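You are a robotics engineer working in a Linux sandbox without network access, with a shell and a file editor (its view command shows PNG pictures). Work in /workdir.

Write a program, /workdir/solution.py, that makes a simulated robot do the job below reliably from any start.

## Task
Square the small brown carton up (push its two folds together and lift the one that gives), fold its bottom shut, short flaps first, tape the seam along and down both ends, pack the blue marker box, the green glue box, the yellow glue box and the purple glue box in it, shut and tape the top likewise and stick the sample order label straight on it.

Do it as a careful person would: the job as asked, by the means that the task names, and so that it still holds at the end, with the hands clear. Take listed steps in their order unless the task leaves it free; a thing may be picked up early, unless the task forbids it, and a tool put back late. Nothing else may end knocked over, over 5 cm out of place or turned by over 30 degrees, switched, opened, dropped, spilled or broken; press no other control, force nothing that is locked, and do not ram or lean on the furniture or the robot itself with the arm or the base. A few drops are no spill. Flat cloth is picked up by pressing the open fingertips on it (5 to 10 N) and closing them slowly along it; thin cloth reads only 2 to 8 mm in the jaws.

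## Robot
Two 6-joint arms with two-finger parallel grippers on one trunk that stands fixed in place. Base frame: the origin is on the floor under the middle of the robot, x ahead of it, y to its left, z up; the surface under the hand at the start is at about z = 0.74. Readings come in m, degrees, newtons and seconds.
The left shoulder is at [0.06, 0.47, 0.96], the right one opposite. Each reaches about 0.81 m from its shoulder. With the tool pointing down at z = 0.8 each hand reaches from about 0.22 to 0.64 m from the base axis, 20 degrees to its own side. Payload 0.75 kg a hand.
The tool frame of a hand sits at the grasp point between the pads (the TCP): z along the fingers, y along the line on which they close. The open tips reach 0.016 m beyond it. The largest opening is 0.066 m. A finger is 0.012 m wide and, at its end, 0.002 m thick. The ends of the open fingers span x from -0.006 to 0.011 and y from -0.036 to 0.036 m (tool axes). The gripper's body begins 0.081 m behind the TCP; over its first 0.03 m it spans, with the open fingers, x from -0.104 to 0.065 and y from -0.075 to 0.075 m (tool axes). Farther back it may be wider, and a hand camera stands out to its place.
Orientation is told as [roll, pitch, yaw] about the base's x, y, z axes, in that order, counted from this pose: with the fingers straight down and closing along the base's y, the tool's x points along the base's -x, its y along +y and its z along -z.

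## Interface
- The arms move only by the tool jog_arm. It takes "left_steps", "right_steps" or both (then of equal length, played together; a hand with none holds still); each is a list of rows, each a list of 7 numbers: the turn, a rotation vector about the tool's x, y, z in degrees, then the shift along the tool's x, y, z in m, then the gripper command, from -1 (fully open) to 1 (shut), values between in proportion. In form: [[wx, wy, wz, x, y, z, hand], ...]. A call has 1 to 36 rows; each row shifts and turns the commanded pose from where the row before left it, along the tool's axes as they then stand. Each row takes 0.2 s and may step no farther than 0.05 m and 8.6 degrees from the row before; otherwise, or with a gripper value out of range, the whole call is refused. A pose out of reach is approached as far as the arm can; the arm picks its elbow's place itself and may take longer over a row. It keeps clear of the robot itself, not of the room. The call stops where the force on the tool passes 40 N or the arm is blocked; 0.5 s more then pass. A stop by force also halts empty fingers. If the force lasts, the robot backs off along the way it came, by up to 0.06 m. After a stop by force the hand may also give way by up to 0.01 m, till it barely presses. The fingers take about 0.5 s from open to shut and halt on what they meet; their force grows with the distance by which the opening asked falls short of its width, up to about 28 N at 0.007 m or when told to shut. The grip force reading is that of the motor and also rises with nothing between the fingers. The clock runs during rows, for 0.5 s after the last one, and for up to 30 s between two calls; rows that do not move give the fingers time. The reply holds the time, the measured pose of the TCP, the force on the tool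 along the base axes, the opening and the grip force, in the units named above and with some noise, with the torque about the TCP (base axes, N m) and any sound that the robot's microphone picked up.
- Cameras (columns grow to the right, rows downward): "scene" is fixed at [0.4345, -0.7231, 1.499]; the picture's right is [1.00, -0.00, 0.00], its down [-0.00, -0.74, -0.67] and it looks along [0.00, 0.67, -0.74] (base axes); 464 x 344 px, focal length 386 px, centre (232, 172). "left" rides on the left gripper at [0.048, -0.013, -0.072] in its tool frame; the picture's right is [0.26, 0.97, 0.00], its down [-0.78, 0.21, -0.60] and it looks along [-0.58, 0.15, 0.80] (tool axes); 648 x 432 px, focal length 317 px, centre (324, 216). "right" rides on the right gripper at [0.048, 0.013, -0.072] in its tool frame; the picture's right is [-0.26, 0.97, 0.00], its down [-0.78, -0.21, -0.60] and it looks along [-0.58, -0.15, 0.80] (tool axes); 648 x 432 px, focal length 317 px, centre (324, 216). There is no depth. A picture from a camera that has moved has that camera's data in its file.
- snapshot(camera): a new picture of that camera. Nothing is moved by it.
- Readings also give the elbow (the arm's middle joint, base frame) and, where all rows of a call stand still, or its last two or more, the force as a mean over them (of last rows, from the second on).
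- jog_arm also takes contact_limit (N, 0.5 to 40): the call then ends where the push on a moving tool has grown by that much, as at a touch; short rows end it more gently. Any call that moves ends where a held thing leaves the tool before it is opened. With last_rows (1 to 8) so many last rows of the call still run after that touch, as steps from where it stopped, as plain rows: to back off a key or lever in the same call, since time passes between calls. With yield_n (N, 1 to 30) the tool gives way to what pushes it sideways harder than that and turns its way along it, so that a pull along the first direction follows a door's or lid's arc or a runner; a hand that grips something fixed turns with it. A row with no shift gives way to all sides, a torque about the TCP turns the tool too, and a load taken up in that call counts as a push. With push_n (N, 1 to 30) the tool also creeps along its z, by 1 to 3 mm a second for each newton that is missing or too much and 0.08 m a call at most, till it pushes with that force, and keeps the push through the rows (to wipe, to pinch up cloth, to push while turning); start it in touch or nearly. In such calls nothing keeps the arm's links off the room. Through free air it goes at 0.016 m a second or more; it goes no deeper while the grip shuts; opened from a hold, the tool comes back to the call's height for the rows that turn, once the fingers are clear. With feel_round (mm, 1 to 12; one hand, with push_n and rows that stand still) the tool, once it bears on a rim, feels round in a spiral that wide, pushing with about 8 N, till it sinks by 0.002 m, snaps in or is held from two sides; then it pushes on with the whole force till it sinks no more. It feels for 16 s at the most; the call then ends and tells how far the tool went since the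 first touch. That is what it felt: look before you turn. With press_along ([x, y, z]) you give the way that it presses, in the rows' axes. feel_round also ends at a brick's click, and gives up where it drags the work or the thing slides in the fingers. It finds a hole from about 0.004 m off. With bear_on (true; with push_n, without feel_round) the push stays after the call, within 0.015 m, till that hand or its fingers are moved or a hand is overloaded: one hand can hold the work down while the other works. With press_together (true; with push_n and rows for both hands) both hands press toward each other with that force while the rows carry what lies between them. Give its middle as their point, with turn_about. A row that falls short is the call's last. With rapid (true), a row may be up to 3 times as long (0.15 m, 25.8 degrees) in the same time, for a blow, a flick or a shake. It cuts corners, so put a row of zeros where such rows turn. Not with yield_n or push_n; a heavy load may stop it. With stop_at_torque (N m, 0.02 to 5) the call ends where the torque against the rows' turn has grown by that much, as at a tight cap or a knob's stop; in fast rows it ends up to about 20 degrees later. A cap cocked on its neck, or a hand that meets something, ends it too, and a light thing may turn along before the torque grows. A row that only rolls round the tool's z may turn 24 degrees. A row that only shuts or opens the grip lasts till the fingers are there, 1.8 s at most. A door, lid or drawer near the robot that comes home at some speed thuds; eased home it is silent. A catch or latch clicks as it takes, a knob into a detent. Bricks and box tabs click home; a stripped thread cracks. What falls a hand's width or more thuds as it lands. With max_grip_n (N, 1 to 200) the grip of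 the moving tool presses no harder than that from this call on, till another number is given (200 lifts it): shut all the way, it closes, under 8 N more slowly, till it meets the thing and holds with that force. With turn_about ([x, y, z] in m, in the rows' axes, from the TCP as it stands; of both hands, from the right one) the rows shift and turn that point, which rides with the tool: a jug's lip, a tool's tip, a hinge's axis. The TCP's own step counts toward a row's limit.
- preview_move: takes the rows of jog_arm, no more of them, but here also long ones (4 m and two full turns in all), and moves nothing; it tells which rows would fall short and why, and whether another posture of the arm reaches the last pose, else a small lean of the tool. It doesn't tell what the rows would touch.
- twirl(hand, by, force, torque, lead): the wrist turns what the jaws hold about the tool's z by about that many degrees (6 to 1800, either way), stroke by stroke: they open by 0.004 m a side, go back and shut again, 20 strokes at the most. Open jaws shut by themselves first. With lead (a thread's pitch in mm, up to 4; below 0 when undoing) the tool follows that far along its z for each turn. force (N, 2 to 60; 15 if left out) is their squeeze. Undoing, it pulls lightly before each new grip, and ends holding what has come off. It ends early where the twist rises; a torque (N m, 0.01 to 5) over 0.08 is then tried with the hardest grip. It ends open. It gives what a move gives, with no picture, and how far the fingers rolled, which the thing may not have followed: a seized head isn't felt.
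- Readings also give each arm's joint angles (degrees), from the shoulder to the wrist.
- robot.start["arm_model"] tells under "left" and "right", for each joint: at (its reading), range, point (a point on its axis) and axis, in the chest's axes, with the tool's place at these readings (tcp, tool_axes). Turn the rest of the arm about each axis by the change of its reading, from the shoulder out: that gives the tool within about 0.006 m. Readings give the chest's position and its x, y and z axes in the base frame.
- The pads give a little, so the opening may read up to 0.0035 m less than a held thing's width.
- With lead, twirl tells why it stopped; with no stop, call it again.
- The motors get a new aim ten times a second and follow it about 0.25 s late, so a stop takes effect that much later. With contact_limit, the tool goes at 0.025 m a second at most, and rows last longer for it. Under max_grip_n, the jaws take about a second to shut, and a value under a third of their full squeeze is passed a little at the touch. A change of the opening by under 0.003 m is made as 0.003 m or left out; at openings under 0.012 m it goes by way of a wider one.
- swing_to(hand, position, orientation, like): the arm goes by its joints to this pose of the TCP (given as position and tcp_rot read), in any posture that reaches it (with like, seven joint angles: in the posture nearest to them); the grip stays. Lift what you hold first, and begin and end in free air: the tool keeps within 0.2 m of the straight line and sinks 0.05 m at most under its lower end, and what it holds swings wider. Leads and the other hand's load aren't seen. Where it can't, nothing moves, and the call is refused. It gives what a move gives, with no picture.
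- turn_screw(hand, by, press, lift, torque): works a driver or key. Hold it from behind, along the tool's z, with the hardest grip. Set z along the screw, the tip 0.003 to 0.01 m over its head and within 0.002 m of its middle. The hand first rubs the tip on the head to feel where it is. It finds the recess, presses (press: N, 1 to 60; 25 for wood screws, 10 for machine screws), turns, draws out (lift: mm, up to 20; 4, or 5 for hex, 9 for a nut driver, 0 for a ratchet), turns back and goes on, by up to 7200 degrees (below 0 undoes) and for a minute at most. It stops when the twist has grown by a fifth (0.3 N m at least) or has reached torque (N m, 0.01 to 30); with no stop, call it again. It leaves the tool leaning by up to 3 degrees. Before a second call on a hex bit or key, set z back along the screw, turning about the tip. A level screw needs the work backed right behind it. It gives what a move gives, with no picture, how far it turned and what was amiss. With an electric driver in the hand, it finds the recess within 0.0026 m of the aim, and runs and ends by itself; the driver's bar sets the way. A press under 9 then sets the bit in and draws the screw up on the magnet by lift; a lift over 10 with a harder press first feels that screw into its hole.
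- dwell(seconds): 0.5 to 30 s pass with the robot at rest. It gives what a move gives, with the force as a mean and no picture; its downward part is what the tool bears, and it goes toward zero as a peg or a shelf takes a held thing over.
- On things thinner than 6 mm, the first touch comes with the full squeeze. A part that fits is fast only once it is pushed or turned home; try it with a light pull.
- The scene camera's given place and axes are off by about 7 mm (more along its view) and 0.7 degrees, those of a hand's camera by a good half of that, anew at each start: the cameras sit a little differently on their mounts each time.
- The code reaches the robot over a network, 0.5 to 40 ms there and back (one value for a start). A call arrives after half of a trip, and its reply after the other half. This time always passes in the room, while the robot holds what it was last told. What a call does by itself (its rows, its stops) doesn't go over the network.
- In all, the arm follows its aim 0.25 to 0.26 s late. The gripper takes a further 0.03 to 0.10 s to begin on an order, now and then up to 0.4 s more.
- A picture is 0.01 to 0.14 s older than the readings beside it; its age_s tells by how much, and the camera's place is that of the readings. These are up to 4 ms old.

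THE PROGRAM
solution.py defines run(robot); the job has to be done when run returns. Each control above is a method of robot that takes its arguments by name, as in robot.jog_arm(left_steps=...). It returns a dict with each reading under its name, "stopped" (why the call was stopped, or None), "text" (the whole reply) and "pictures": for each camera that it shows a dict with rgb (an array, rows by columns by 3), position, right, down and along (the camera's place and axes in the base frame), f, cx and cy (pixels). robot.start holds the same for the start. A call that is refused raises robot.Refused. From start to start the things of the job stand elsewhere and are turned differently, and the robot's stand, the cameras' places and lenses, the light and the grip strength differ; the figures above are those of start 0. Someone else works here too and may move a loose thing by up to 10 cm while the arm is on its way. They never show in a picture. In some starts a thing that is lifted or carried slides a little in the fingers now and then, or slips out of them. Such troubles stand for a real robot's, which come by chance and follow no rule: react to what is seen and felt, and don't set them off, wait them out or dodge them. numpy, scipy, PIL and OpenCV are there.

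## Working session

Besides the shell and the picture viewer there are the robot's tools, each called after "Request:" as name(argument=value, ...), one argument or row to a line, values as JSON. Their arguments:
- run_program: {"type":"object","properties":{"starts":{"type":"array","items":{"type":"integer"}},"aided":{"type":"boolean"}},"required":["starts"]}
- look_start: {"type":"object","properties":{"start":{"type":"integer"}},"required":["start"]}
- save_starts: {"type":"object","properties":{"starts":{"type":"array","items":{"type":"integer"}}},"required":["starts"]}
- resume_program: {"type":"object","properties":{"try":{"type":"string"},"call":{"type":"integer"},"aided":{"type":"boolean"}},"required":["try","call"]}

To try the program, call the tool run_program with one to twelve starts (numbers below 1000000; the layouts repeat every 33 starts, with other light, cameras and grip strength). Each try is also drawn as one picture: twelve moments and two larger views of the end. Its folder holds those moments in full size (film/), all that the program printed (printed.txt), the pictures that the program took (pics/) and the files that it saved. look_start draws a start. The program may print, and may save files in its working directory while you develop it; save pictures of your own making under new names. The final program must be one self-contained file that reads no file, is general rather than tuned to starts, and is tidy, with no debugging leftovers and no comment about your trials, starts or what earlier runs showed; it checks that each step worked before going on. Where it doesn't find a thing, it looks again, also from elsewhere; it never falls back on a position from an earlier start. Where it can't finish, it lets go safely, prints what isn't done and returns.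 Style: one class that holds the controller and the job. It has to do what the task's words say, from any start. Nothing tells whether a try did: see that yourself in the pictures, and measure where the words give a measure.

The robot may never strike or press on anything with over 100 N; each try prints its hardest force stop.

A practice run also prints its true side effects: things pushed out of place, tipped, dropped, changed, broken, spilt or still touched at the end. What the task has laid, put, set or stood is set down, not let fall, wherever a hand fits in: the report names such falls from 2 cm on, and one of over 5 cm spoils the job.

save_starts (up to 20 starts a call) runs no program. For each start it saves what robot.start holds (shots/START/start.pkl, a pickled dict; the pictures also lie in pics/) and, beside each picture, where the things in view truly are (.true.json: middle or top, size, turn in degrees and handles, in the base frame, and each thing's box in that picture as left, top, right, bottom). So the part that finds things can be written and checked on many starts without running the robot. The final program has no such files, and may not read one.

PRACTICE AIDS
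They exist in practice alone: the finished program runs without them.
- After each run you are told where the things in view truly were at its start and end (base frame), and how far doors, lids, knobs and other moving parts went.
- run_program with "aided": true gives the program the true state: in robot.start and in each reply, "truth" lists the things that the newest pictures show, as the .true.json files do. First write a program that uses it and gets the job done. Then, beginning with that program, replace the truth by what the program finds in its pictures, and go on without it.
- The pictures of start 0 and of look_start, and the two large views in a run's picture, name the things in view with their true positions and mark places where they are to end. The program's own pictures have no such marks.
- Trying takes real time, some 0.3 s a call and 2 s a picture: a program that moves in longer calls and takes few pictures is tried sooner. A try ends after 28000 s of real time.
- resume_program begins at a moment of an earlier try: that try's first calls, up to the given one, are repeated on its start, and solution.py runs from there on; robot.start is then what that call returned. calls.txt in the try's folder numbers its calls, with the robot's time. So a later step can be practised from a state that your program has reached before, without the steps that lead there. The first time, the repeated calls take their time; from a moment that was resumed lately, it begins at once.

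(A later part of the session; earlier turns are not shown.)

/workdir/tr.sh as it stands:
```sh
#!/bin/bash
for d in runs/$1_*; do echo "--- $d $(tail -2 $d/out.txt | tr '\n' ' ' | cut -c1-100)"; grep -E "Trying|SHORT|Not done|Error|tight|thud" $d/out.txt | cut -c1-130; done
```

Request:
run_program(
  starts=[610,611,612,613,614,615,616,617,618,619,620,621],
  aided=true,
)

```text
start 610: the program ran to its end; ended at 1045 s after 563 calls; force stops 0; side effects: none; picture: runs/156_start610/film.png
truly, at the start (base frame, m): small brown carton middle [0.385, 0.013, 0.742], turned -86.0 degrees; blue marker box middle [0.513, 0.247, 0.76], turned -163.0 degrees; small brown carton inside top [0.341, 0.009, 0.828], turned -86.0 degrees; green glue box middle [0.459, 0.397, 0.761], turned 104.0 degrees; yellow glue box middle [0.355, 0.188, 0.754], turned 1.0 degrees; purple glue box middle [0.254, 0.352, 0.754], turned 68.0 degrees; sample order label middle [0.447, -0.393, 0.815], turned -77.0 degrees; small brown carton back bottom flap middle [0.304, -0.164, 0.752], turned to 0.0 degrees (shut 90.0, open 0.0); small brown carton front bottom flap middle [0.292, 0.006, 0.742], turned to 0.0 degrees (shut 90.0, open 0.0); small brown carton left bottom flap middle [0.293, 0.041, 0.749], turned to 0.0 degrees (shut 90.0, open 0.0); small brown carton back wall middle [0.398, -0.157, 0.752], turned to 178.0 degrees (shut 90.0, open 0.0); small brown carton left wall middle [0.383, 0.048, 0.749], turned to 2.0 degrees (shut 90.0, open 0.0); small brown carton back top flap middle [0.492, -0.15, 0.752], turned to 0.0 degrees (shut 90.0, open 0.0); small brown carton left top flap middle [0.473, 0.054, 0.749], turned to 0.0 degrees (shut 90.0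, open 0.0); small brown carton front top flap middle [0.479, 0.02, 0.742], turned to 0.0 degrees (shut 90.0, open 0.0)
truly, at the end (base frame, m): small brown carton middle [0.348, -0.137, 0.792], turned 158.0 degrees; sample order label middle [0.361, -0.092, 0.845], turned -111.0 degrees; label feeder middle [0.472, -0.387, 0.777], turned -77.0 degrees; blue tape gun middle [0.404, -0.569, 0.769], turned 21.0 degrees; small brown carton front top flap middle [0.364, -0.097, 0.843], turned to 90.4 degrees (shut 90.0, open 0.0)
truly, parts that move: small brown carton back bottom flap turns from 90 (shut) to 0 (open) degrees: 0 at the start, 0 to 90.6 on the way, 90.2 at the end; small brown carton front bottom flap turns from 90 (shut) to 0 (open) degrees: 0 at the start, -0.4 to 90.6 on the way, 90.2 at the end; small brown carton left bottom flap turns from 90 (shut) to 0 (open) degrees: 0 at the start, -0.5 to 172 on the way, 89.9 at the end; small brown carton back wall turns from 90 (shut) to 0 (open) degrees: 178 at the start, 46.6 to 178 on the way, 92.2 at the end; small brown carton left wall turns from 90 (shut) to 0 (open) degrees: 2 at the start, 2 to 133.4 on the way, 87.8 at the end; small brown carton back top flap turns from 90 (shut) to 0 (open) degrees: 0 at the start, -43.7 to 90.6 on the way, 90.5 at the end; small brown carton left top flap turns from 90 (shut) to 0 (open) degrees: 0 at the start, -38.7 to 172 on the way, 103.9 at the end; small brown carton front top flap turns from 90 (shut) to 0 (open) degrees: 0 at the start, -39.2 to 90.6 on the way, 90.4 at the end

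start 611: the program ran to its end; ended at 1066 s after 553 calls; force stops 0; side effects: none; picture: runs/156_start611/film.png
truly, at the start (base frame, m): small brown carton middle [0.48, 0.025, 0.742], turned -90.0 degrees; blue marker box middle [0.672, 0.212, 0.76], turned -70.0 degrees; small brown carton inside top [0.435, 0.025, 0.828], turned -90.0 degrees; green glue box middle [0.517, 0.35, 0.761], turned 107.0 degrees; yellow glue box middle [0.646, 0.37, 0.754], turned 76.0 degrees; purple glue box middle [0.385, 0.357, 0.754], turned -45.0 degrees; sample order label middle [0.575, -0.36, 0.815], turned -90.0 degrees; small brown carton back bottom flap middle [0.386, -0.145, 0.752], turned to 0.0 degrees (shut 90.0, open 0.0); small brown carton front bottom flap middle [0.386, 0.025, 0.742], turned to 0.0 degrees (shut 90.0, open 0.0); small brown carton left bottom flap middle [0.39, 0.06, 0.749], turned to 0.0 degrees (shut 90.0, open 0.0); small brown carton right bottom flap middle [0.39, -0.18, 0.745], turned to -0.0 degrees (shut 90.0, open 0.0); small brown carton left wall middle [0.48, 0.06, 0.749], turned to 2.0 degrees (shut 90.0, open 0.0); small brown carton back wall middle [0.48, -0.145, 0.752], turned to 178.0 degrees (shut 90.0, open 0.0); small brown carton left top flap middle [0.57, 0.06, 0.749], turned to 0.0 degrees (shut 90.0, open 0.0); small brown carton right wall middle [0.48, -0.18, 0.745], turned to 2.0 degrees (shut 90.0, open 0.0); small brown carton front top flap middle [0.574, 0.025, 0.742], turned to 0.0 degrees (shut 90.0, open 0.0)
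truly, at the end (base frame, m): small brown carton middle [0.359, -0.134, 0.792], turned 160.0 degrees; sample order label middle [0.373, -0.091, 0.845], turned -110.0 degrees; blue tape gun middle [0.497, -0.497, 0.769], turned 9.0 degrees; small brown carton front top flap middle [0.374, -0.093, 0.843], turned to 90.6 degrees (shut 90.0, open 0.0); label feeder middle [0.601, -0.36, 0.777], turned -90.0 degrees
truly, parts that move: small brown carton back bottom flap turns from 90 (shut) to 0 (open) degrees: 0 at the start, 0 to 90.6 on the way, 90 at the end; small brown carton front bottom flap turns from 90 (shut) to 0 (open) degrees: 0 at the start, -0.8 to 90.6 on the way, 90.2 at the end; small brown carton left bottom flap turns from 90 (shut) to 0 (open) degrees: 0 at the start, -0.1 to 172 on the way, 89.9 at the end; small brown carton right bottom flap turns from 90 (shut) to 0 (open) degrees: -0 at the start, -0.6 to 172 on the way, 89.8 at the end; small brown carton left wall turns from 90 (shut) to 0 (open) degrees: 2 at the start, 2 to 133.1 on the way, 88 at the end; small brown carton back wall turns from 90 (shut) to 0 (open) degrees: 178 at the start, 46.9 to 178 on the way, 92 at the end; small brown carton left top flap turns from 90 (shut) to 0 (open) degrees: 0 at the start, -39.9 to 172 on the way, 103.6 at the end; small brown carton right wall turns from 90 (shut) to 0 (open) degrees: 2 at the start, 2 to 133.1 on the way, 88 at the end

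start 612: the program ran to its end; ended at 1212 s after 622 calls; force stops 0; side effects: none; picture: runs/156_start612/film.png
truly, at the start (base frame, m): small brown carton middle [0.458, -0.087, 0.742], turned -108.0 degrees; blue marker box middle [0.488, 0.144, 0.76], turned -14.0 degrees; small brown carton inside top [0.415, -0.074, 0.828], turned -108.0 degrees; green glue box middle [0.5, 0.256, 0.761], turned 5.0 degrees; yellow glue box middle [0.329, 0.15, 0.754], turned -118.0 degrees; purple glue box middle [0.327, 0.3, 0.754], turned 59.0 degrees; sample order label middle [0.59, -0.379, 0.815], turned -125.0 degrees; small brown carton back bottom flap middle [0.317, -0.221, 0.752], turned to 0.0 degrees (shut 90.0, open 0.0); small brown carton front bottom flap middle [0.369, -0.059, 0.742], turned to 0.0 degrees (shut 90.0, open 0.0); small brown carton left bottom flap middle [0.383, -0.027, 0.749], turned to 0.0 degrees (shut 90.0, open 0.0); small brown carton back wall middle [0.406, -0.249, 0.752], turned to 178.0 degrees (shut 90.0, open 0.0); small brown carton right bottom flap middle [0.31, -0.255, 0.745], turned to -0.0 degrees (shut 90.0, open 0.0); small brown carton left wall middle [0.469, -0.054, 0.749], turned to 2.0 degrees (shut 90.0, open 0.0); small brown carton right wall middle [0.395, -0.283, 0.745], turned to 2.0 degrees (shut 90.0, open 0.0); small brown carton back top flap middle [0.495, -0.278, 0.752], turned to 0.0 degrees (shut 90.0, open 0.0); small brown carton front top flap middle [0.547, -0.116, 0.742], turned to 0.0 degrees (shut 90.0, open 0.0)
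truly, at the end (base frame, m): small brown carton middle [0.352, -0.139, 0.792], turned 160.0 degrees; sample order label middle [0.364, -0.093, 0.845], turned -110.0 degrees; small brown carton front top flap middle [0.367, -0.098, 0.843], turned to 90.6 degrees (shut 90.0, open 0.0); label feeder middle [0.612, -0.394, 0.777], turned -125.0 degrees
truly, parts that move: small brown carton back bottom flap turns from 90 (shut) to 0 (open) degrees: 0 at the start, 0 to 90.6 on the way, 90.2 at the end; small brown carton front bottom flap turns from 90 (shut) to 0 (open) degrees: 0 at the start, 0 to 90.6 on the way, 90.2 at the end; small brown carton left bottom flap turns from 90 (shut) to 0 (open) degrees: 0 at the start, 0 to 172 on the way, 89.9 at the end; small brown carton back wall turns from 90 (shut) to 0 (open) degrees: 178 at the start, 46.5 to 178 on the way, 92.2 at the end; small brown carton right bottom flap turns from 90 (shut) to 0 (open) degrees: -0 at the start, -0.2 to 172 on the way, 89.8 at the end; small brown carton left wall turns from 90 (shut) to 0 (open) degrees: 2 at the start, 2 to 133.5 on the way, 87.8 at the end; small brown carton right wall turns from 90 (shut) to 0 (open) degrees: 2 at the start, 2 to 133.5 on the way, 87.8 at the end; small brown carton back top flap turns from 90 (shut) to 0 (open) degrees: 0 at the start, -41.1 to 90.6 on the way, 90.5 at the end

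start 613: the program ran to its end; ended at 1009 s after 550 calls; force stops 0; side effects: none; picture: runs/156_start613/film.png
truly, at the start (base frame, m): blue marker box middle [0.605, 0.361, 0.76], turned -74.0 degrees; small brown carton inside top [0.452, 0.063, 0.828], turned -90.0 degrees; green glue box middle [0.49, 0.497, 0.761], turned 82.0 degrees; yellow glue box middle [0.521, 0.241, 0.754], turned 3.0 degrees; purple glue box middle [0.461, 0.324, 0.754], turned -174.0 degrees; sample order label middle [0.69, -0.281, 0.815], turned -75.0 degrees; small brown carton back bottom flap middle [0.404, -0.107, 0.752], turned to 0.0 degrees (shut 90.0, open 0.0); small brown carton front bottom flap middle [0.403, 0.063, 0.742], turned to 0.0 degrees (shut 90.0, open 0.0); small brown carton left bottom flap middle [0.407, 0.098, 0.749], turned to 0.0 degrees (shut 90.0, open 0.0); small brown carton right bottom flap middle [0.408, -0.142, 0.745], turned to -0.0 degrees (shut 90.0, open 0.0); small brown carton back wall middle [0.498, -0.107, 0.752], turned to 178.0 degrees (shut 90.0, open 0.0); small brown carton left wall middle [0.497, 0.098, 0.749], turned to 2.0 degrees (shut 90.0, open 0.0); small brown carton right wall middle [0.498, -0.142, 0.745], turned to 2.0 degrees (shut 90.0, open 0.0); small brown carton left top flap middle [0.587, 0.099, 0.749], turned to 0.0 degrees (shut 90.0, open 0.0); small brown carton back top flap middle [0.591, -0.106, 0.752], turned to 0.0 degrees (shut 90.0, open 0.0); small brown carton front top flap middle [0.591, 0.064, 0.742], turned to 0.0 degrees (shut 90.0, open 0.0)
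truly, at the end (base frame, m): small brown carton middle [0.351, -0.13, 0.792], turned 159.0 degrees; sample order label middle [0.367, -0.089, 0.845], turned -110.0 degrees; small brown carton front top flap middle [0.367, -0.09, 0.843], turned to 90.3 degrees (shut 90.0, open 0.0)
truly, parts that move: small brown carton back bottom flap turns from 90 (shut) to 0 (open) degrees: 0 at the start, 0 to 90.7 on the way, 90.1 at the end; small brown carton front bottom flap turns from 90 (shut) to 0 (open) degrees: 0 at the start, 0 to 90.7 on the way, 90.2 at the end; small brown carton left bottom flap turns from 90 (shut) to 0 (open) degrees: 0 at the start, -1 to 172 on the way, 89.9 at the end; small brown carton right bottom flap turns from 90 (shut) to 0 (open) degrees: -0 at the start, -1.6 to 172 on the way, 89.8 at the end; small brown carton back wall turns from 90 (shut) to 0 (open) degrees: 178 at the start, 45.1 to 178 on the way, 92 at the end; small brown carton left wall turns from 90 (shut) to 0 (open) degrees: 2 at the start, 2 to 134.9 on the way, 88 at the end; small brown carton right wall turns from 90 (shut) to 0 (open) degrees: 2 at the start, 2 to 134.9 on the way, 88 at the end; small brown carton left top flap turns from 90 (shut) to 0 (open) degrees: 0 at the start, -41.5 to 172 on the way, 103.9 at the end

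start 614: the program ran to its end; ended at 1188 s after 613 calls; force stops 0; side effects: none; picture: runs/156_start614/film.png
truly, at the start (base frame, m): small brown carton middle [0.376, 0.113, 0.742], turned -89.0 degrees; blue marker box middle [0.53, 0.312, 0.76], turned -22.0 degrees; small brown carton inside top [0.331, 0.112, 0.828], turned -89.0 degrees; green glue box middle [0.513, 0.431, 0.761], turned -23.0 degrees; yellow glue box middle [0.481, 0.542, 0.754], turned -37.0 degrees; purple glue box middle [0.292, 0.341, 0.754], turned 33.0 degrees; sample order label middle [0.365, -0.249, 0.815], turned -93.0 degrees; small brown carton back bottom flap middle [0.285, -0.059, 0.752], turned to 0.0 degrees (shut 90.0, open 0.0); small brown carton front bottom flap middle [0.282, 0.111, 0.742], turned to 0.0 degrees (shut 90.0, open 0.0); small brown carton left bottom flap middle [0.285, 0.146, 0.749], turned to 0.0 degrees (shut 90.0, open 0.0); small brown carton back wall middle [0.379, -0.057, 0.752], turned to 178.0 degrees (shut 90.0, open 0.0); small brown carton left wall middle [0.375, 0.148, 0.749], turned to 2.0 degrees (shut 90.0, open 0.0); small brown carton back top flap middle [0.473, -0.055, 0.752], turned to 0.0 degrees (shut 90.0, open 0.0); small brown carton front top flap middle [0.47, 0.115, 0.742], turned to 0.0 degrees (shut 90.0, open 0.0); small brown carton left top flap middle [0.465, 0.15, 0.749], turned to 0.0 degrees (shut 90.0, open 0.0); label feeder middle [0.391, -0.251, 0.777], turned -93.0 degrees
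truly, at the end (base frame, m): small brown carton middle [0.361, -0.137, 0.792], turned 160.0 degrees; sample order label middle [0.375, -0.092, 0.845], turned -109.0 degrees; blue tape gun middle [0.428, -0.402, 0.769], turned -5.0 degrees; label feeder middle [0.391, -0.251, 0.777], turned -93.0 degrees; small brown carton front top flap middle [0.376, -0.097, 0.843], turned to 90.6 degrees (shut 90.0, open 0.0)
truly, parts that move: small brown carton back bottom flap turns from 90 (shut) to 0 (open) degrees: 0 at the start, 0 to 90.6 on the way, 90.3 at the end; small brown carton front bottom flap turns from 90 (shut) to 0 (open) degrees: 0 at the start, -0.5 to 90.6 on the way, 90.3 at the end; small brown carton left bottom flap turns from 90 (shut) to 0 (open) degrees: 0 at the start, -0.8 to 172 on the way, 89.9 at the end; small brown carton back wall turns from 90 (shut) to 0 (open) degrees: 178 at the start, 48.9 to 178 on the way, 92.3 at the end; small brown carton left wall turns from 90 (shut) to 0 (open) degrees: 2 at the start, 2 to 131.1 on the way, 87.7 at the end; small brown carton back top flap turns from 90 (shut) to 0 (open) degrees: 0 at the start, -47.1 to 90.6 on the way, 90.5 at the end; small brown carton front top flap turns from 90 (shut) to 0 (open) degrees: 0 at the start, -36 to 90.6 on the way, 90.6 at the end; small brown carton left top flap turns from 90 (shut) to 0 (open) degrees: 0 at the start, -38.9 to 172 on the way, 103.7 at the end

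start 615: the program ran to its end; ended at 1032 s after 551 calls; force stops 0; side effects: none; picture: runs/156_start615/film.png
truly, at the start (base frame, m): small brown carton middle [0.38, -0.025, 0.742], turned -90.0 degrees; blue marker box middle [0.554, 0.145, 0.76], turned -157.0 degrees; small brown carton inside top [0.335, -0.025, 0.828], turned -90.0 degrees; green glue box middle [0.468, 0.357, 0.761], turned 169.0 degrees; yellow glue box middle [0.288, 0.213, 0.754], turned 124.0 degrees; purple glue box middle [0.284, 0.333, 0.754], turned 168.0 degrees; sample order label middle [0.475, -0.41, 0.815], turned -90.0 degrees; small brown carton back wall middle [0.38, -0.195, 0.752], turned to 178.0 degrees (shut 90.0, open 0.0); small brown carton back bottom flap middle [0.286, -0.195, 0.752], turned to 0.0 degrees (shut 90.0, open 0.0); small brown carton front bottom flap middle [0.286, -0.025, 0.742], turned to 0.0 degrees (shut 90.0, open 0.0); small brown carton left wall middle [0.38, 0.01, 0.749], turned to 2.0 degrees (shut 90.0, open 0.0); small brown carton left bottom flap middle [0.29, 0.01, 0.749], turned to 0.0 degrees (shut 90.0, open 0.0); small brown carton back top flap middle [0.474, -0.195, 0.752], turned to 0.0 degrees (shut 90.0, open 0.0); small brown carton front top flap middle [0.474, -0.025, 0.742], turned to 0.0 degrees (shut 90.0, open 0.0); small brown carton left top flap middle [0.47, 0.01, 0.749], turned to 0.0 degrees (shut 90.0, open 0.0); label feeder middle [0.501, -0.41, 0.777], turned -90.0 degrees
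truly, at the end (base frame, m): small brown carton middle [0.348, -0.129, 0.792], turned 158.0 degrees; sample order label middle [0.364, -0.088, 0.844], turned -112.0 degrees; label feeder middle [0.501, -0.41, 0.777], turned -90.0 degrees; blue tape gun middle [0.423, -0.546, 0.769], turned 2.0 degrees; small brown carton front top flap middle [0.364, -0.089, 0.842], turned to 90.8 degrees (shut 90.0, open 0.0)
truly, parts that move: small brown carton back wall turns from 90 (shut) to 0 (open) degrees: 178 at the start, 46 to 178 on the way, 91.1 at the end; small brown carton back bottom flap turns from 90 (shut) to 0 (open) degrees: 0 at the start, 0 to 90.8 on the way, 90.2 at the end; small brown carton front bottom flap turns from 90 (shut) to 0 (open) degrees: 0 at the start, -1.2 to 90.8 on the way, 90.2 at the end; small brown carton left wall turns from 90 (shut) to 0 (open) degrees: 2 at the start, 2 to 134 on the way, 88.9 at the end; small brown carton left bottom flap turns from 90 (shut) to 0 (open) degrees: 0 at the start, -0.7 to 172 on the way, 89.9 at the end; small brown carton back top flap turns from 90 (shut) to 0 (open) degrees: 0 at the start, -47 to 90.8 on the way, 90.7 at the end; small brown carton front top flap turns from 90 (shut) to 0 (open) degrees: 0 at the start, -39.6 to 90.8 on the way, 90.8 at the end; small brown carton left top flap turns from 90 (shut) to 0 (open) degrees: 0 at the start, -41.6 to 172 on the way, 103.7 at the end

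start 616: the program ran to its end; ended at 1095 s after 614 calls; force stops 0; side effects: sample gun on the floor; picture: runs/156_start616/film.png
truly, at the start (base frame, m): small brown carton middle [0.38, 0.125, 0.742], turned -90.0 degrees; blue marker box middle [0.536, 0.323, 0.76], turned 88.0 degrees; small brown carton inside top [0.335, 0.125, 0.828], turned -90.0 degrees; green glue box middle [0.475, 0.524, 0.761], turned -72.0 degrees; yellow glue box middle [0.436, 0.326, 0.754], turned 143.0 degrees; purple glue box middle [0.24, 0.461, 0.754], turned 119.0 degrees; sample order label middle [0.475, -0.26, 0.815], turned -90.0 degrees; small brown carton back wall middle [0.38, -0.045, 0.752], turned to 178.0 degrees (shut 90.0, open 0.0); small brown carton back bottom flap middle [0.286, -0.045, 0.752], turned to 0.0 degrees (shut 90.0, open 0.0); small brown carton back top flap middle [0.474, -0.045, 0.752], turned to 0.0 degrees (shut 90.0, open 0.0); small brown carton front bottom flap middle [0.286, 0.125, 0.742], turned to 0.0 degrees (shut 90.0, open 0.0); small brown carton left wall middle [0.38, 0.16, 0.749], turned to 2.0 degrees (shut 90.0, open 0.0); small brown carton left bottom flap middle [0.29, 0.16, 0.749], turned to 0.0 degrees (shut 90.0, open 0.0); small brown carton front top flap middle [0.474, 0.125, 0.742], turned to 0.0 degrees (shut 90.0, open 0.0); small brown carton left top flap middle [0.47, 0.16, 0.749], turned to 0.0 degrees (shut 90.0, open 0.0); label feeder middle [0.501, -0.26, 0.777], turned -90.0 degrees
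truly, at the end (base frame, m): small brown carton middle [0.356, -0.144, 0.792], turned 159.0 degrees; sample order label middle [0.475, -0.26, 0.815], turned -90.0 degrees; label feeder middle [0.501, -0.26, 0.777], turned -90.0 degrees; small brown carton front top flap middle [0.372, -0.104, 0.843], turned to 90.6 degrees (shut 90.0, open 0.0); small brown carton left top flap middle [0.459, -0.092, 0.829], turned to 103.8 degrees (shut 90.0, open 0.0)
truly, parts that move: small brown carton back wall turns from 90 (shut) to 0 (open) degrees: 178 at the start, 45.9 to 178 on the way, 91.7 at the end; small brown carton back bottom flap turns from 90 (shut) to 0 (open) degrees: 0 at the start, 0 to 90.7 on the way, 90.2 at the end; small brown carton back top flap turns from 90 (shut) to 0 (open) degrees: 0 at the start, -39.2 to 90.7 on the way, 90.7 at the end; small brown carton front bottom flap turns from 90 (shut) to 0 (open) degrees: 0 at the start, 0 to 90.7 on the way, 90.2 at the end; small brown carton left wall turns from 90 (shut) to 0 (open) degrees: 2 at the start, 2 to 134.1 on the way, 88.3 at the end; small brown carton left bottom flap turns from 90 (shut) to 0 (open) degrees: 0 at the start, 0 to 172 on the way, 89.9 at the end; small brown carton front top flap turns from 90 (shut) to 0 (open) degrees: 0 at the start, -42.4 to 90.7 on the way, 90.6 at the end; small brown carton left top flap turns from 90 (shut) to 0 (open) degrees: 0 at the start, -39.3 to 172 on the way, 103.8 at the end

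start 617: the program ran to its end; ended at 1062 s after 571 calls; force stops 0; side effects: none; picture: runs/156_start617/film.png
truly, at the start (base frame, m): small brown carton middle [0.472, -0.032, 0.742], turned -102.0 degrees; blue marker box middle [0.491, 0.222, 0.76], turned 139.0 degrees; small brown carton inside top [0.429, -0.023, 0.828], turned -102.0 degrees; green glue box middle [0.488, 0.455, 0.761], turned 14.0 degrees; yellow glue box middle [0.315, 0.192, 0.754], turned -123.0 degrees; purple glue box middle [0.353, 0.383, 0.754], turned 86.0 degrees; sample order label middle [0.617, -0.342, 0.815], turned -103.0 degrees; blue tape gun middle [0.439, -0.511, 0.769], turned 0.0 degrees; small brown carton left bottom flap middle [0.392, 0.021, 0.749], turned to 0.0 degrees (shut 90.0, open 0.0); small brown carton front bottom flap middle [0.381, -0.012, 0.742], turned to 0.0 degrees (shut 90.0, open 0.0); small brown carton left wall middle [0.48, 0.002, 0.749], turned to 2.0 degrees (shut 90.0, open 0.0); label feeder middle [0.642, -0.348, 0.777], turned -103.0 degrees
truly, at the end (base frame, m): small brown carton middle [0.356, -0.139, 0.792], turned 160.0 degrees; sample order label middle [0.37, -0.094, 0.844], turned -109.0 degrees; blue tape gun middle [0.439, -0.512, 0.769], turned 0.0 degrees; small brown carton front top flap middle [0.371, -0.098, 0.842], turned to 90.9 degrees (shut 90.0, open 0.0)
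truly, parts that move: small brown carton left bottom flap turns from 90 (shut) to 0 (open) degrees: 0 at the start, 0 to 172 on the way, 90 at the end; small brown carton front bottom flap turns from 90 (shut) to 0 (open) degrees: 0 at the start, -0.8 to 90.9 on the way, 90.2 at the end; small brown carton left wall turns from 90 (shut) to 0 (open) degrees: 2 at the start, 2 to 133.4 on the way, 89.3 at the end; small brown carton back wall turns from 90 (shut) to 0 (open) degrees: 178 at the start, 46.6 to 178 on the way, 90.7 at the end; small brown carton back top flap turns from 90 (shut) to 0 (open) degrees: 0 at the start, -41.3 to 90.9 on the way, 90.8 at the end; small brown carton right wall turns from 90 (shut) to 0 (open) degrees: 2 at the start, 2 to 133.4 on the way, 89.3 at the end; small brown carton right top flap turns from 90 (shut) to 0 (open) degrees: -0 at the start, -39.9 to 172 on the way, 103.7 at the end; small brown carton right bottom flap turns from 90 (shut) to 0 (open) degrees: -0 at the start, -0.7 to 172 on the way, 89.8 at the end

start 618: the program ran to its end; ended at 1135 s after 606 calls; force stops 0; side effects: none; picture: runs/156_start618/film.png
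truly, at the start (base frame, m): small brown carton middle [0.359, -0.008, 0.742], turned -78.0 degrees; blue marker box middle [0.407, 0.415, 0.76], turned 31.0 degrees; small brown carton inside top [0.315, -0.017, 0.828], turned -78.0 degrees; green glue box middle [0.604, 0.195, 0.761], turned -88.0 degrees; yellow glue box middle [0.338, 0.205, 0.754], turned -96.0 degrees; purple glue box middle [0.241, 0.26, 0.754], turned -118.0 degrees; sample order label middle [0.505, -0.338, 0.815], turned -79.0 degrees; small brown carton back wall middle [0.393, -0.174, 0.752], turned to 178.0 degrees (shut 90.0, open 0.0); small brown carton back bottom flap middle [0.301, -0.193, 0.752], turned to 0.0 degrees (shut 90.0, open 0.0); small brown carton front bottom flap middle [0.267, -0.027, 0.742], turned to 0.0 degrees (shut 90.0, open 0.0); small brown carton left wall middle [0.351, 0.027, 0.749], turned to 2.0 degrees (shut 90.0, open 0.0); small brown carton left bottom flap middle [0.263, 0.008, 0.749], turned to 0.0 degrees (shut 90.0, open 0.0); small brown carton back top flap middle [0.485, -0.155, 0.752], turned to 0.0 degrees (shut 90.0, open 0.0); small brown carton front top flap middle [0.45, 0.012, 0.742], turned to 0.0 degrees (shut 90.0, open 0.0); small brown carton left top flap middle [0.439, 0.045, 0.749], turned to 0.0 degrees (shut 90.0, open 0.0); label feeder middle [0.53, -0.333, 0.777], turned -79.0 degrees
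truly, at the end (base frame, m): small brown carton middle [0.356, -0.136, 0.792], turned 160.0 degrees; sample order label middle [0.369, -0.092, 0.845], turned -109.0 degrees; blue tape gun middle [0.402, -0.523, 0.769], turned 26.0 degrees; label feeder middle [0.53, -0.333, 0.777], turned -79.0 degrees; small brown carton front top flap middle [0.371, -0.096, 0.843], turned to 90.6 degrees (shut 90.0, open 0.0)
truly, parts that move: small brown carton back wall turns from 90 (shut) to 0 (open) degrees: 178 at the start, 46.6 to 178 on the way, 92.1 at the end; small brown carton back bottom flap turns from 90 (shut) to 0 (open) degrees: 0 at the start, 0 to 90.6 on the way, 90.2 at the end; small brown carton front bottom flap turns from 90 (shut) to 0 (open) degrees: 0 at the start, -0.5 to 90.6 on the way, 90.2 at the end; small brown carton left wall turns from 90 (shut) to 0 (open) degrees: 2 at the start, 2 to 133.4 on the way, 87.9 at the end; small brown carton left bottom flap turns from 90 (shut) to 0 (open) degrees: 0 at the start, -0.7 to 172 on the way, 89.9 at the end; small brown carton back top flap turns from 90 (shut) to 0 (open) degrees: 0 at the start, -40.9 to 90.6 on the way, 90.5 at the end; small brown carton front top flap turns from 90 (shut) to 0 (open) degrees: 0 at the start, -37.3 to 90.6 on the way, 90.6 at the end; small brown carton left top flap turns from 90 (shut) to 0 (open) degrees: 0 at the start, -40.6 to 172 on the way, 103.6 at the end

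start 619: the program ran to its end; ended at 1007 s after 543 calls; force stops 0; side effects: none; picture: runs/156_start619/film.png
truly, at the start (base frame, m): blue marker box middle [0.556, 0.132, 0.76], turned -2.0 degrees; small brown carton inside top [0.282, -0.024, 0.828], turned -84.0 degrees; green glue box middle [0.567, 0.332, 0.761], turned -139.0 degrees; yellow glue box middle [0.416, 0.232, 0.754], turned -90.0 degrees; purple glue box middle [0.374, 0.362, 0.754], turned -50.0 degrees; sample order label middle [0.542, -0.38, 0.815], turned -114.0 degrees; small brown carton left wall middle [0.322, 0.016, 0.749], turned to 2.0 degrees (shut 90.0, open 0.0); small brown carton back wall middle [0.344, -0.188, 0.752], turned to 178.0 degrees (shut 90.0, open 0.0); small brown carton front top flap middle [0.42, -0.009, 0.742], turned to 0.0 degrees (shut 90.0, open 0.0); small brown carton left top flap middle [0.412, 0.025, 0.749], turned to 0.0 degrees (shut 90.0, open 0.0); small brown carton front bottom flap middle [0.233, -0.029, 0.742], turned to 0.0 degrees (shut 90.0, open 0.0); small brown carton left bottom flap middle [0.233, 0.006, 0.749], turned to 0.0 degrees (shut 90.0, open 0.0); small brown carton back top flap middle [0.438, -0.178, 0.752], turned to 0.0 degrees (shut 90.0, open 0.0); small brown carton back bottom flap middle [0.251, -0.198, 0.752], turned to 0.0 degrees (shut 90.0, open 0.0)
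truly, at the end (base frame, m): small brown carton middle [0.348, -0.142, 0.792], turned 159.0 degrees; sample order label middle [0.361, -0.097, 0.845], turned -111.0 degrees; label feeder middle [0.566, -0.391, 0.777], turned -114.0 degrees; small brown carton front top flap middle [0.363, -0.102, 0.843], turned to 90.6 degrees (shut 90.0, open 0.0); blue tape gun middle [0.457, -0.574, 0.769], turned 7.0 degrees; small brown carton left top flap middle [0.45, -0.09, 0.829], turned to 103.5 degrees (shut 90.0, open 0.0)
truly, parts that move: small brown carton left wall turns from 90 (shut) to 0 (open) degrees: 2 at the start, 2 to 134.1 on the way, 87.9 at the end; small brown carton back wall turns from 90 (shut) to 0 (open) degrees: 178 at the start, 45.9 to 178 on the way, 92.1 at the end; small brown carton front top flap turns from 90 (shut) to 0 (open) degrees: 0 at the start, -38.6 to 90.6 on the way, 90.6 at the end; small brown carton left top flap turns from 90 (shut) to 0 (open) degrees: 0 at the start, -39.7 to 172 on the way, 103.5 at the end; small brown carton front bottom flap turns from 90 (shut) to 0 (open) degrees: 0 at the start, -0.1 to 90.7 on the way, 90.2 at the end; small brown carton left bottom flap turns from 90 (shut) to 0 (open) degrees: 0 at the start, 0 to 172 on the way, 89.9 at the end; small brown carton back top flap turns from 90 (shut) to 0 (open) degrees: 0 at the start, -41.8 to 90.6 on the way, 90.5 at the end; small brown carton back bottom flap turns from 90 (shut) to 0 (open) degrees: 0 at the start, 0 to 90.6 on the way, 90.2 at the end

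start 620: the program ran to its end; ended at 1123 s after 577 calls; force stops 0; side effects: none; picture: runs/156_start620/film.png
truly, at the start (base frame, m): small brown carton middle [0.478, -0.049, 0.742], turned -84.0 degrees; blue marker box middle [0.68, 0.209, 0.76], turned -24.0 degrees; small brown carton inside top [0.433, -0.054, 0.828], turned -84.0 degrees; green glue box middle [0.718, 0.332, 0.761], turned 36.0 degrees; yellow glue box middle [0.544, 0.165, 0.754], turned -94.0 degrees; purple glue box middle [0.562, 0.355, 0.754], turned -4.0 degrees; sample order label middle [0.636, -0.387, 0.815], turned -79.0 degrees; small brown carton front bottom flap middle [0.385, -0.059, 0.742], turned to 0.0 degrees (shut 90.0, open 0.0); small brown carton left bottom flap middle [0.385, -0.024, 0.749], turned to 0.0 degrees (shut 90.0, open 0.0); small brown carton back bottom flap middle [0.402, -0.228, 0.752], turned to 0.0 degrees (shut 90.0, open 0.0); small brown carton left wall middle [0.474, -0.014, 0.749], turned to 2.0 degrees (shut 90.0, open 0.0); small brown carton right bottom flap middle [0.41, -0.263, 0.745], turned to -0.0 degrees (shut 90.0, open 0.0); small brown carton back wall middle [0.496, -0.218, 0.752], turned to 178.0 degrees (shut 90.0, open 0.0); small brown carton right wall middle [0.499, -0.253, 0.745], turned to 2.0 degrees (shut 90.0, open 0.0); small brown carton left top flap middle [0.564, -0.005, 0.749], turned to 0.0 degrees (shut 90.0, open 0.0); small brown carton front top flap middle [0.571, -0.04, 0.742], turned to 0.0 degrees (shut 90.0, open 0.0)
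truly, at the end (base frame, m): small brown carton middle [0.359, -0.141, 0.792], turned 159.0 degrees; sample order label middle [0.372, -0.1, 0.845], turned -111.0 degrees; small brown carton front top flap middle [0.374, -0.101, 0.843], turned to 90.6 degrees (shut 90.0, open 0.0); blue tape gun middle [0.546, -0.535, 0.769], turned 2.0 degrees
truly, parts that move: small brown carton front bottom flap turns from 90 (shut) to 0 (open) degrees: 0 at the start, -0.5 to 90.7 on the way, 90.2 at the end; small brown carton left bottom flap turns from 90 (shut) to 0 (open) degrees: 0 at the start, 0 to 172 on the way, 89.9 at the end; small brown carton back bottom flap turns from 90 (shut) to 0 (open) degrees: 0 at the start, -0.4 to 90.7 on the way, 90 at the end; small brown carton left wall turns from 90 (shut) to 0 (open) degrees: 2 at the start, 2 to 135 on the way, 87.8 at the end; small brown carton right bottom flap turns from 90 (shut) to 0 (open) degrees: -0 at the start, -0 to 172 on the way, 89.9 at the end; small brown carton back wall turns from 90 (shut) to 0 (open) degrees: 178 at the start, 45 to 178 on the way, 92.2 at the end; small brown carton right wall turns from 90 (shut) to 0 (open) degrees: 2 at the start, 2 to 135 on the way, 87.8 at the end; small brown carton left top flap turns from 90 (shut) to 0 (open) degrees: 0 at the start, -39.7 to 172 on the way, 103.3 at the end

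start 621: the program ran to its end; ended at 1102 s after 595 calls; force stops 0; side effects: none; picture: runs/156_start621/film.png
truly, at the start (base frame, m): small brown carton middle [0.441, -0.055, 0.742], turned -115.0 degrees; blue marker box middle [0.435, 0.393, 0.76], turned -24.0 degrees; small brown carton inside top [0.401, -0.037, 0.828], turned -115.0 degrees; green glue box middle [0.545, 0.193, 0.761], turned 57.0 degrees; yellow glue box middle [0.437, 0.17, 0.754], turned 111.0 degrees; purple glue box middle [0.267, 0.224, 0.754], turned -177.0 degrees; sample order label middle [0.488, -0.4, 0.815], turned -92.0 degrees; small brown carton left bottom flap middle [0.374, 0.014, 0.749], turned to 0.0 degrees (shut 90.0, open 0.0); small brown carton back bottom flap middle [0.284, -0.17, 0.752], turned to 0.0 degrees (shut 90.0, open 0.0); small brown carton front bottom flap middle [0.356, -0.016, 0.742], turned to 0.0 degrees (shut 90.0, open 0.0); small brown carton left wall middle [0.456, -0.024, 0.749], turned to 2.0 degrees (shut 90.0, open 0.0); small brown carton back wall middle [0.369, -0.21, 0.752], turned to 178.0 degrees (shut 90.0, open 0.0); small brown carton back top flap middle [0.454, -0.249, 0.752], turned to 0.0 degrees (shut 90.0, open 0.0); small brown carton left top flap middle [0.537, -0.062, 0.749], turned to 0.0 degrees (shut 90.0, open 0.0); small brown carton front top flap middle [0.526, -0.095, 0.742], turned to 0.0 degrees (shut 90.0, open 0.0)
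truly, at the end (base frame, m): small brown carton middle [0.344, -0.126, 0.792], turned 160.0 degrees; sample order label middle [0.356, -0.082, 0.845], turned -110.0 degrees; label feeder middle [0.514, -0.401, 0.777], turned -92.0 degrees; blue tape gun middle [0.413, -0.578, 0.769], turned 21.0 degrees; small brown carton front top flap middle [0.359, -0.086, 0.843], turned to 90.6 degrees (shut 90.0, open 0.0)
truly, parts that move: small brown carton left bottom flap turns from 90 (shut) to 0 (open) degrees: 0 at the start, -1 to 172 on the way, 89.9 at the end; small brown carton back bottom flap turns from 90 (shut) to 0 (open) degrees: 0 at the start, 0 to 90.6 on the way, 90.2 at the end; small brown carton front bottom flap turns from 90 (shut) to 0 (open) degrees: 0 at the start, -0.9 to 90.6 on the way, 90.2 at the end; small brown carton left wall turns from 90 (shut) to 0 (open) degrees: 2 at the start, 2 to 134.7 on the way, 87.8 at the end; small brown carton back wall turns from 90 (shut) to 0 (open) degrees: 178 at the start, 45.3 to 178 on the way, 92.2 at the end; small brown carton back top flap turns from 90 (shut) to 0 (open) degrees: 0 at the start, -44.2 to 90.6 on the way, 90.5 at the end; small brown carton left top flap turns from 90 (shut) to 0 (open) degrees: 0 at the start, -39.3 to 172 on the way, 103.6 at the end; small brown carton front top flap turns from 90 (shut) to 0 (open) degrees: 0 at the start, -42.3 to 90.6 on the way, 90.6 at the end
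```

```bash
cd /workdir; ./tr.sh 156 | grep -v tight | cut -c1-200
```

```text
--- runs/156_start610 The carton is packed, taped and labelled. time 1045.3 calls 563 
Trying to make room: the green is not where it was
--- runs/156_start611 The carton is packed, taped and labelled. time 1066.3 calls 553 
--- runs/156_start612 The carton is packed, taped and labelled. time 1212.4 calls 622 
Trying to make room: the green is not where it was
Trying to make room: stopped in row 4 (left hand): the held thing left the tool; the commanded pose is now the measured one
--- runs/156_start613 The carton is packed, taped and labelled. time 1008.6 calls 550 
--- runs/156_start614 The carton is packed, taped and labelled. time 1188.0 calls 613 
Trying to make room: stopped in row 5 (left hand): the held thing left the tool; the commanded pose is now the measured one
--- runs/156_start615 The carton is packed, taped and labelled. time 1032.3 calls 551 
--- runs/156_start616 Not done: put the gun back; stick the label on; rub the label down; take the hands away time 1094.5 
    482 heard: thud, thud
Trying to put the gun back: stopped in row 8 (right hand): the held thing left the tool; the commanded pose is now the measured on
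Trying to put the gun back: the gun is not to be seen
Trying to put the gun back: the gun is not to be seen
Trying to put the gun back: the gun is not to be seen
Trying to put the gun back: the gun is not to be seen
Trying to put the gun back: the gun is not to be seen
Trying to put the gun back: the gun is not to be seen
Trying to put the gun back: the gun is not to be seen
Not done: put the gun back; stick the label on; rub the label down; take the hands away
--- runs/156_start617 The carton is packed, taped and labelled. time 1062.4 calls 571 
Trying to pack the blue box: the blue is not where it was
--- runs/156_start618 The carton is packed, taped and labelled. time 1134.7 calls 606 
Trying to make room: the green is not where it was
--- runs/156_start619 The carton is packed, taped and labelled. time 1006.9 calls 543 
--- runs/156_start620 The carton is packed, taped and labelled. time 1123.2 calls 577 
Trying to make room: the purple is not where it was
--- runs/156_start621 The carton is packed, taped and labelled. time 1102.5 calls 595 
Trying to make room: the purple is not where it was
```

```bash
cd /workdir; ls; wc -l src/*; tail -40 runs/156_start616/out.txt
```

```text
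an1.py
an2.py
an3.py
an4.py
an5.py
an6.py
an7.py
an8.py
an9.py
b.sh
ba.py
bl.py
bl2.pkl
bl2.py
cl.py
cq.py
crop.py
ctl0.py
dev.py
dry.py
e1.py
ed.py
ends.py
ex
film.py
final_a.py
final_b.py
go.sh
gr.py
gr2.py
kin.py
layouts.pkl
lib.py
lib_old.py
lib_prev.py
lst.py
mk.py
mont.py
o.sh
old
ov.py
pics
rs.py
rt.py
rt2.py
runs
sh.sh
shots
sm.sh
solution.py
src
src_a
src_b
src_c
start0
sv.py
svl.py
t_415.py
t_546.py
t_608.py
t_b.py
t_br.py
t_br2.py
t_bx.py
t_c4.py
t_c5.py
t_c6.py
t_cal.py
t_cal2.py
t_cal3.py
t_col.py
t_design.py
t_e2.py
t_ev.py
t_f.py
t_fm.py
t_g.py
t_g2.py
t_g3.py
t_gb.py
t_gi.py
t_gm.py
t_gp.py
t_gr.py
t_gr2.py
t_gr3.py
t_gs.py
t_gs2.py
t_gs3.py
t_in.py
t_in2.py
t_in3.py
t_in4.py
t_in5.py
t_in6.py
t_in7.py
t_k.py
t_k2.py
t_l.py
t_li.py
t_lo.py
t_m.py
t_mv.py
t_nu.py
t_nu2.py
t_p.py
t_q.py
t_r.py
t_s.py
t_sg.py
t_sing.py
t_sl.py
t_sq.py
t_st.py
t_st2.py
t_sv.py
t_tp.py
t_tq.py
t_v.py
t_w.py
t_wb.py
t_wb2.py
t_wb3.py
t_wb4.py
t_wb5.py
t_wb6.py
t_wb7.py
t_wb8.py
t_x.py
t_y.py
t_z.py
top.py
tr.sh
v
vt.py
    82 src/00_head.py
   166 src/05_math.py
   114 src/06_solid.py
    68 src/07_calibration.py
   197 src/08_vision.py
   214 src/10_motion.py
   148 src/20_plan.py
   166 src/30_see.py
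   230 src/40_boxes.py
   300 src/50_carton.py
   128 src/60_tape.py
    96 src/70_label.py
    78 src/80_job.py
     4 src/99_run.py
  1991 total
    472 heard: rip
    474 heard: snap
  see 478 carton  (388,-58,-21,90,85,100,85,100) moved(-1,0,0) err(3,4,0) 0.99 194
[480] end B(356,-144,792) y159 t90 BT91 FT91 LT104 LW88 RT104 
== 17 put the gun back n480 t914
  do action [50, 0.025, -9] [0]
STOP 482 stopped in row 8 (right hand): the held thing left the tool; the commanded pose is now the measured one
    482 heard: thud, thud
Trying to put the gun back: stopped in row 8 (right hand): the held thing left the tool; the commanded pose is now the measured on
  see 492 gun NOT (403,-494,-117) moved(0,0,0) err(32,-86,79) 0.00 0 0.00 0 upright 5
  see 496 gun NOT (403,-494,-117) moved(0,0,0) err(32,-86,79) 0.00 0 0.00 0 upright 5
  see 500 gun NOT (403,-494,-117) moved(0,0,0) err(32,-86,79) 0.00 0 0.00 0 upright 5
Trying to put the gun back: the gun is not to be seen
  see 509 gun NOT (403,-494,-117) moved(0,0,0) err(32,-86,79) 0.00 0 0.00 0 upright 5
  see 513 gun NOT (403,-494,-117) moved(0,0,0) err(32,-86,79) 0.00 0 0.00 0 upright 5
  see 517 gun NOT (403,-494,-117) moved(0,0,0) err(32,-86,79) 0.00 0 0.00 0 upright 5
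Trying to put the gun back: the gun is not to be seen
  see 526 gun NOT (403,-494,-117) moved(0,0,0) err(32,-86,79) 0.00 0 0.00 0 upright 5
  see 531 gun NOT (403,-494,-117) moved(0,0,0) err(32,-86,79) 0.00 0 0.00 0 upright 5
  see 535 gun NOT (403,-494,-117) moved(0,0,0) err(32,-86,79) 0.00 0 0.00 0 upright 5
Trying to put the gun back: the gun is not to be seen
  see 544 gun NOT (403,-494,-117) moved(0,0,0) err(32,-86,79) 0.00 0 0.00 0 upright 5
  see 548 gun NOT (403,-494,-117) moved(0,0,0) err(32,-86,79) 0.00 0 0.00 0 upright 5
  see 552 gun NOT (403,-494,-117) moved(0,0,0) err(32,-86,79) 0.03 14 0.00 0 upright 5
Trying to put the gun back: the gun is not to be seen
  see 561 gun NOT (403,-494,-117) moved(0,0,0) err(32,-86,79) 0.00 0 0.00 0 upright 5
  see 565 gun NOT (403,-494,-117) moved(0,0,0) err(32,-86,79) 0.00 0 0.00 0 upright 5
  see 569 gun NOT (403,-494,-117) moved(0,0,0) err(32,-86,79) 0.00 0 0.00 0 upright 5
Trying to put the gun back: the gun is not to be seen
  see 578 gun NOT (403,-494,-117) moved(0,0,0) err(32,-86,79) 0.00 0 0.00 0 upright 5
  see 583 gun NOT (403,-494,-117) moved(0,0,0) err(32,-86,79) 0.00 0 0.00 0 upright 5
  see 587 gun NOT (403,-494,-117) moved(0,0,0) err(32,-86,79) 0.00 0 0.00 0 upright 5
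Trying to put the gun back: the gun is not to be seen
  see 596 gun NOT (403,-494,-117) moved(0,0,0) err(32,-86,79) 0.00 0 0.00 0 upright 5
  see 601 gun NOT (403,-494,-117) moved(0,0,0) err(32,-86,79) 0.00 0 0.00 0 upright 5
  see 605 gun NOT (403,-494,-117) moved(0,0,0) err(32,-86,79) 0.06 23 0.00 0 upright 5
Trying to put the gun back: the gun is not to be seen
[611] end B(356,-144,792) y159 t90 BT91 FT91 LT104 LW88 RT104 
Not done: put the gun back; stick the label on; rub the label down; take the hands away
time 1094.5 calls 614
```

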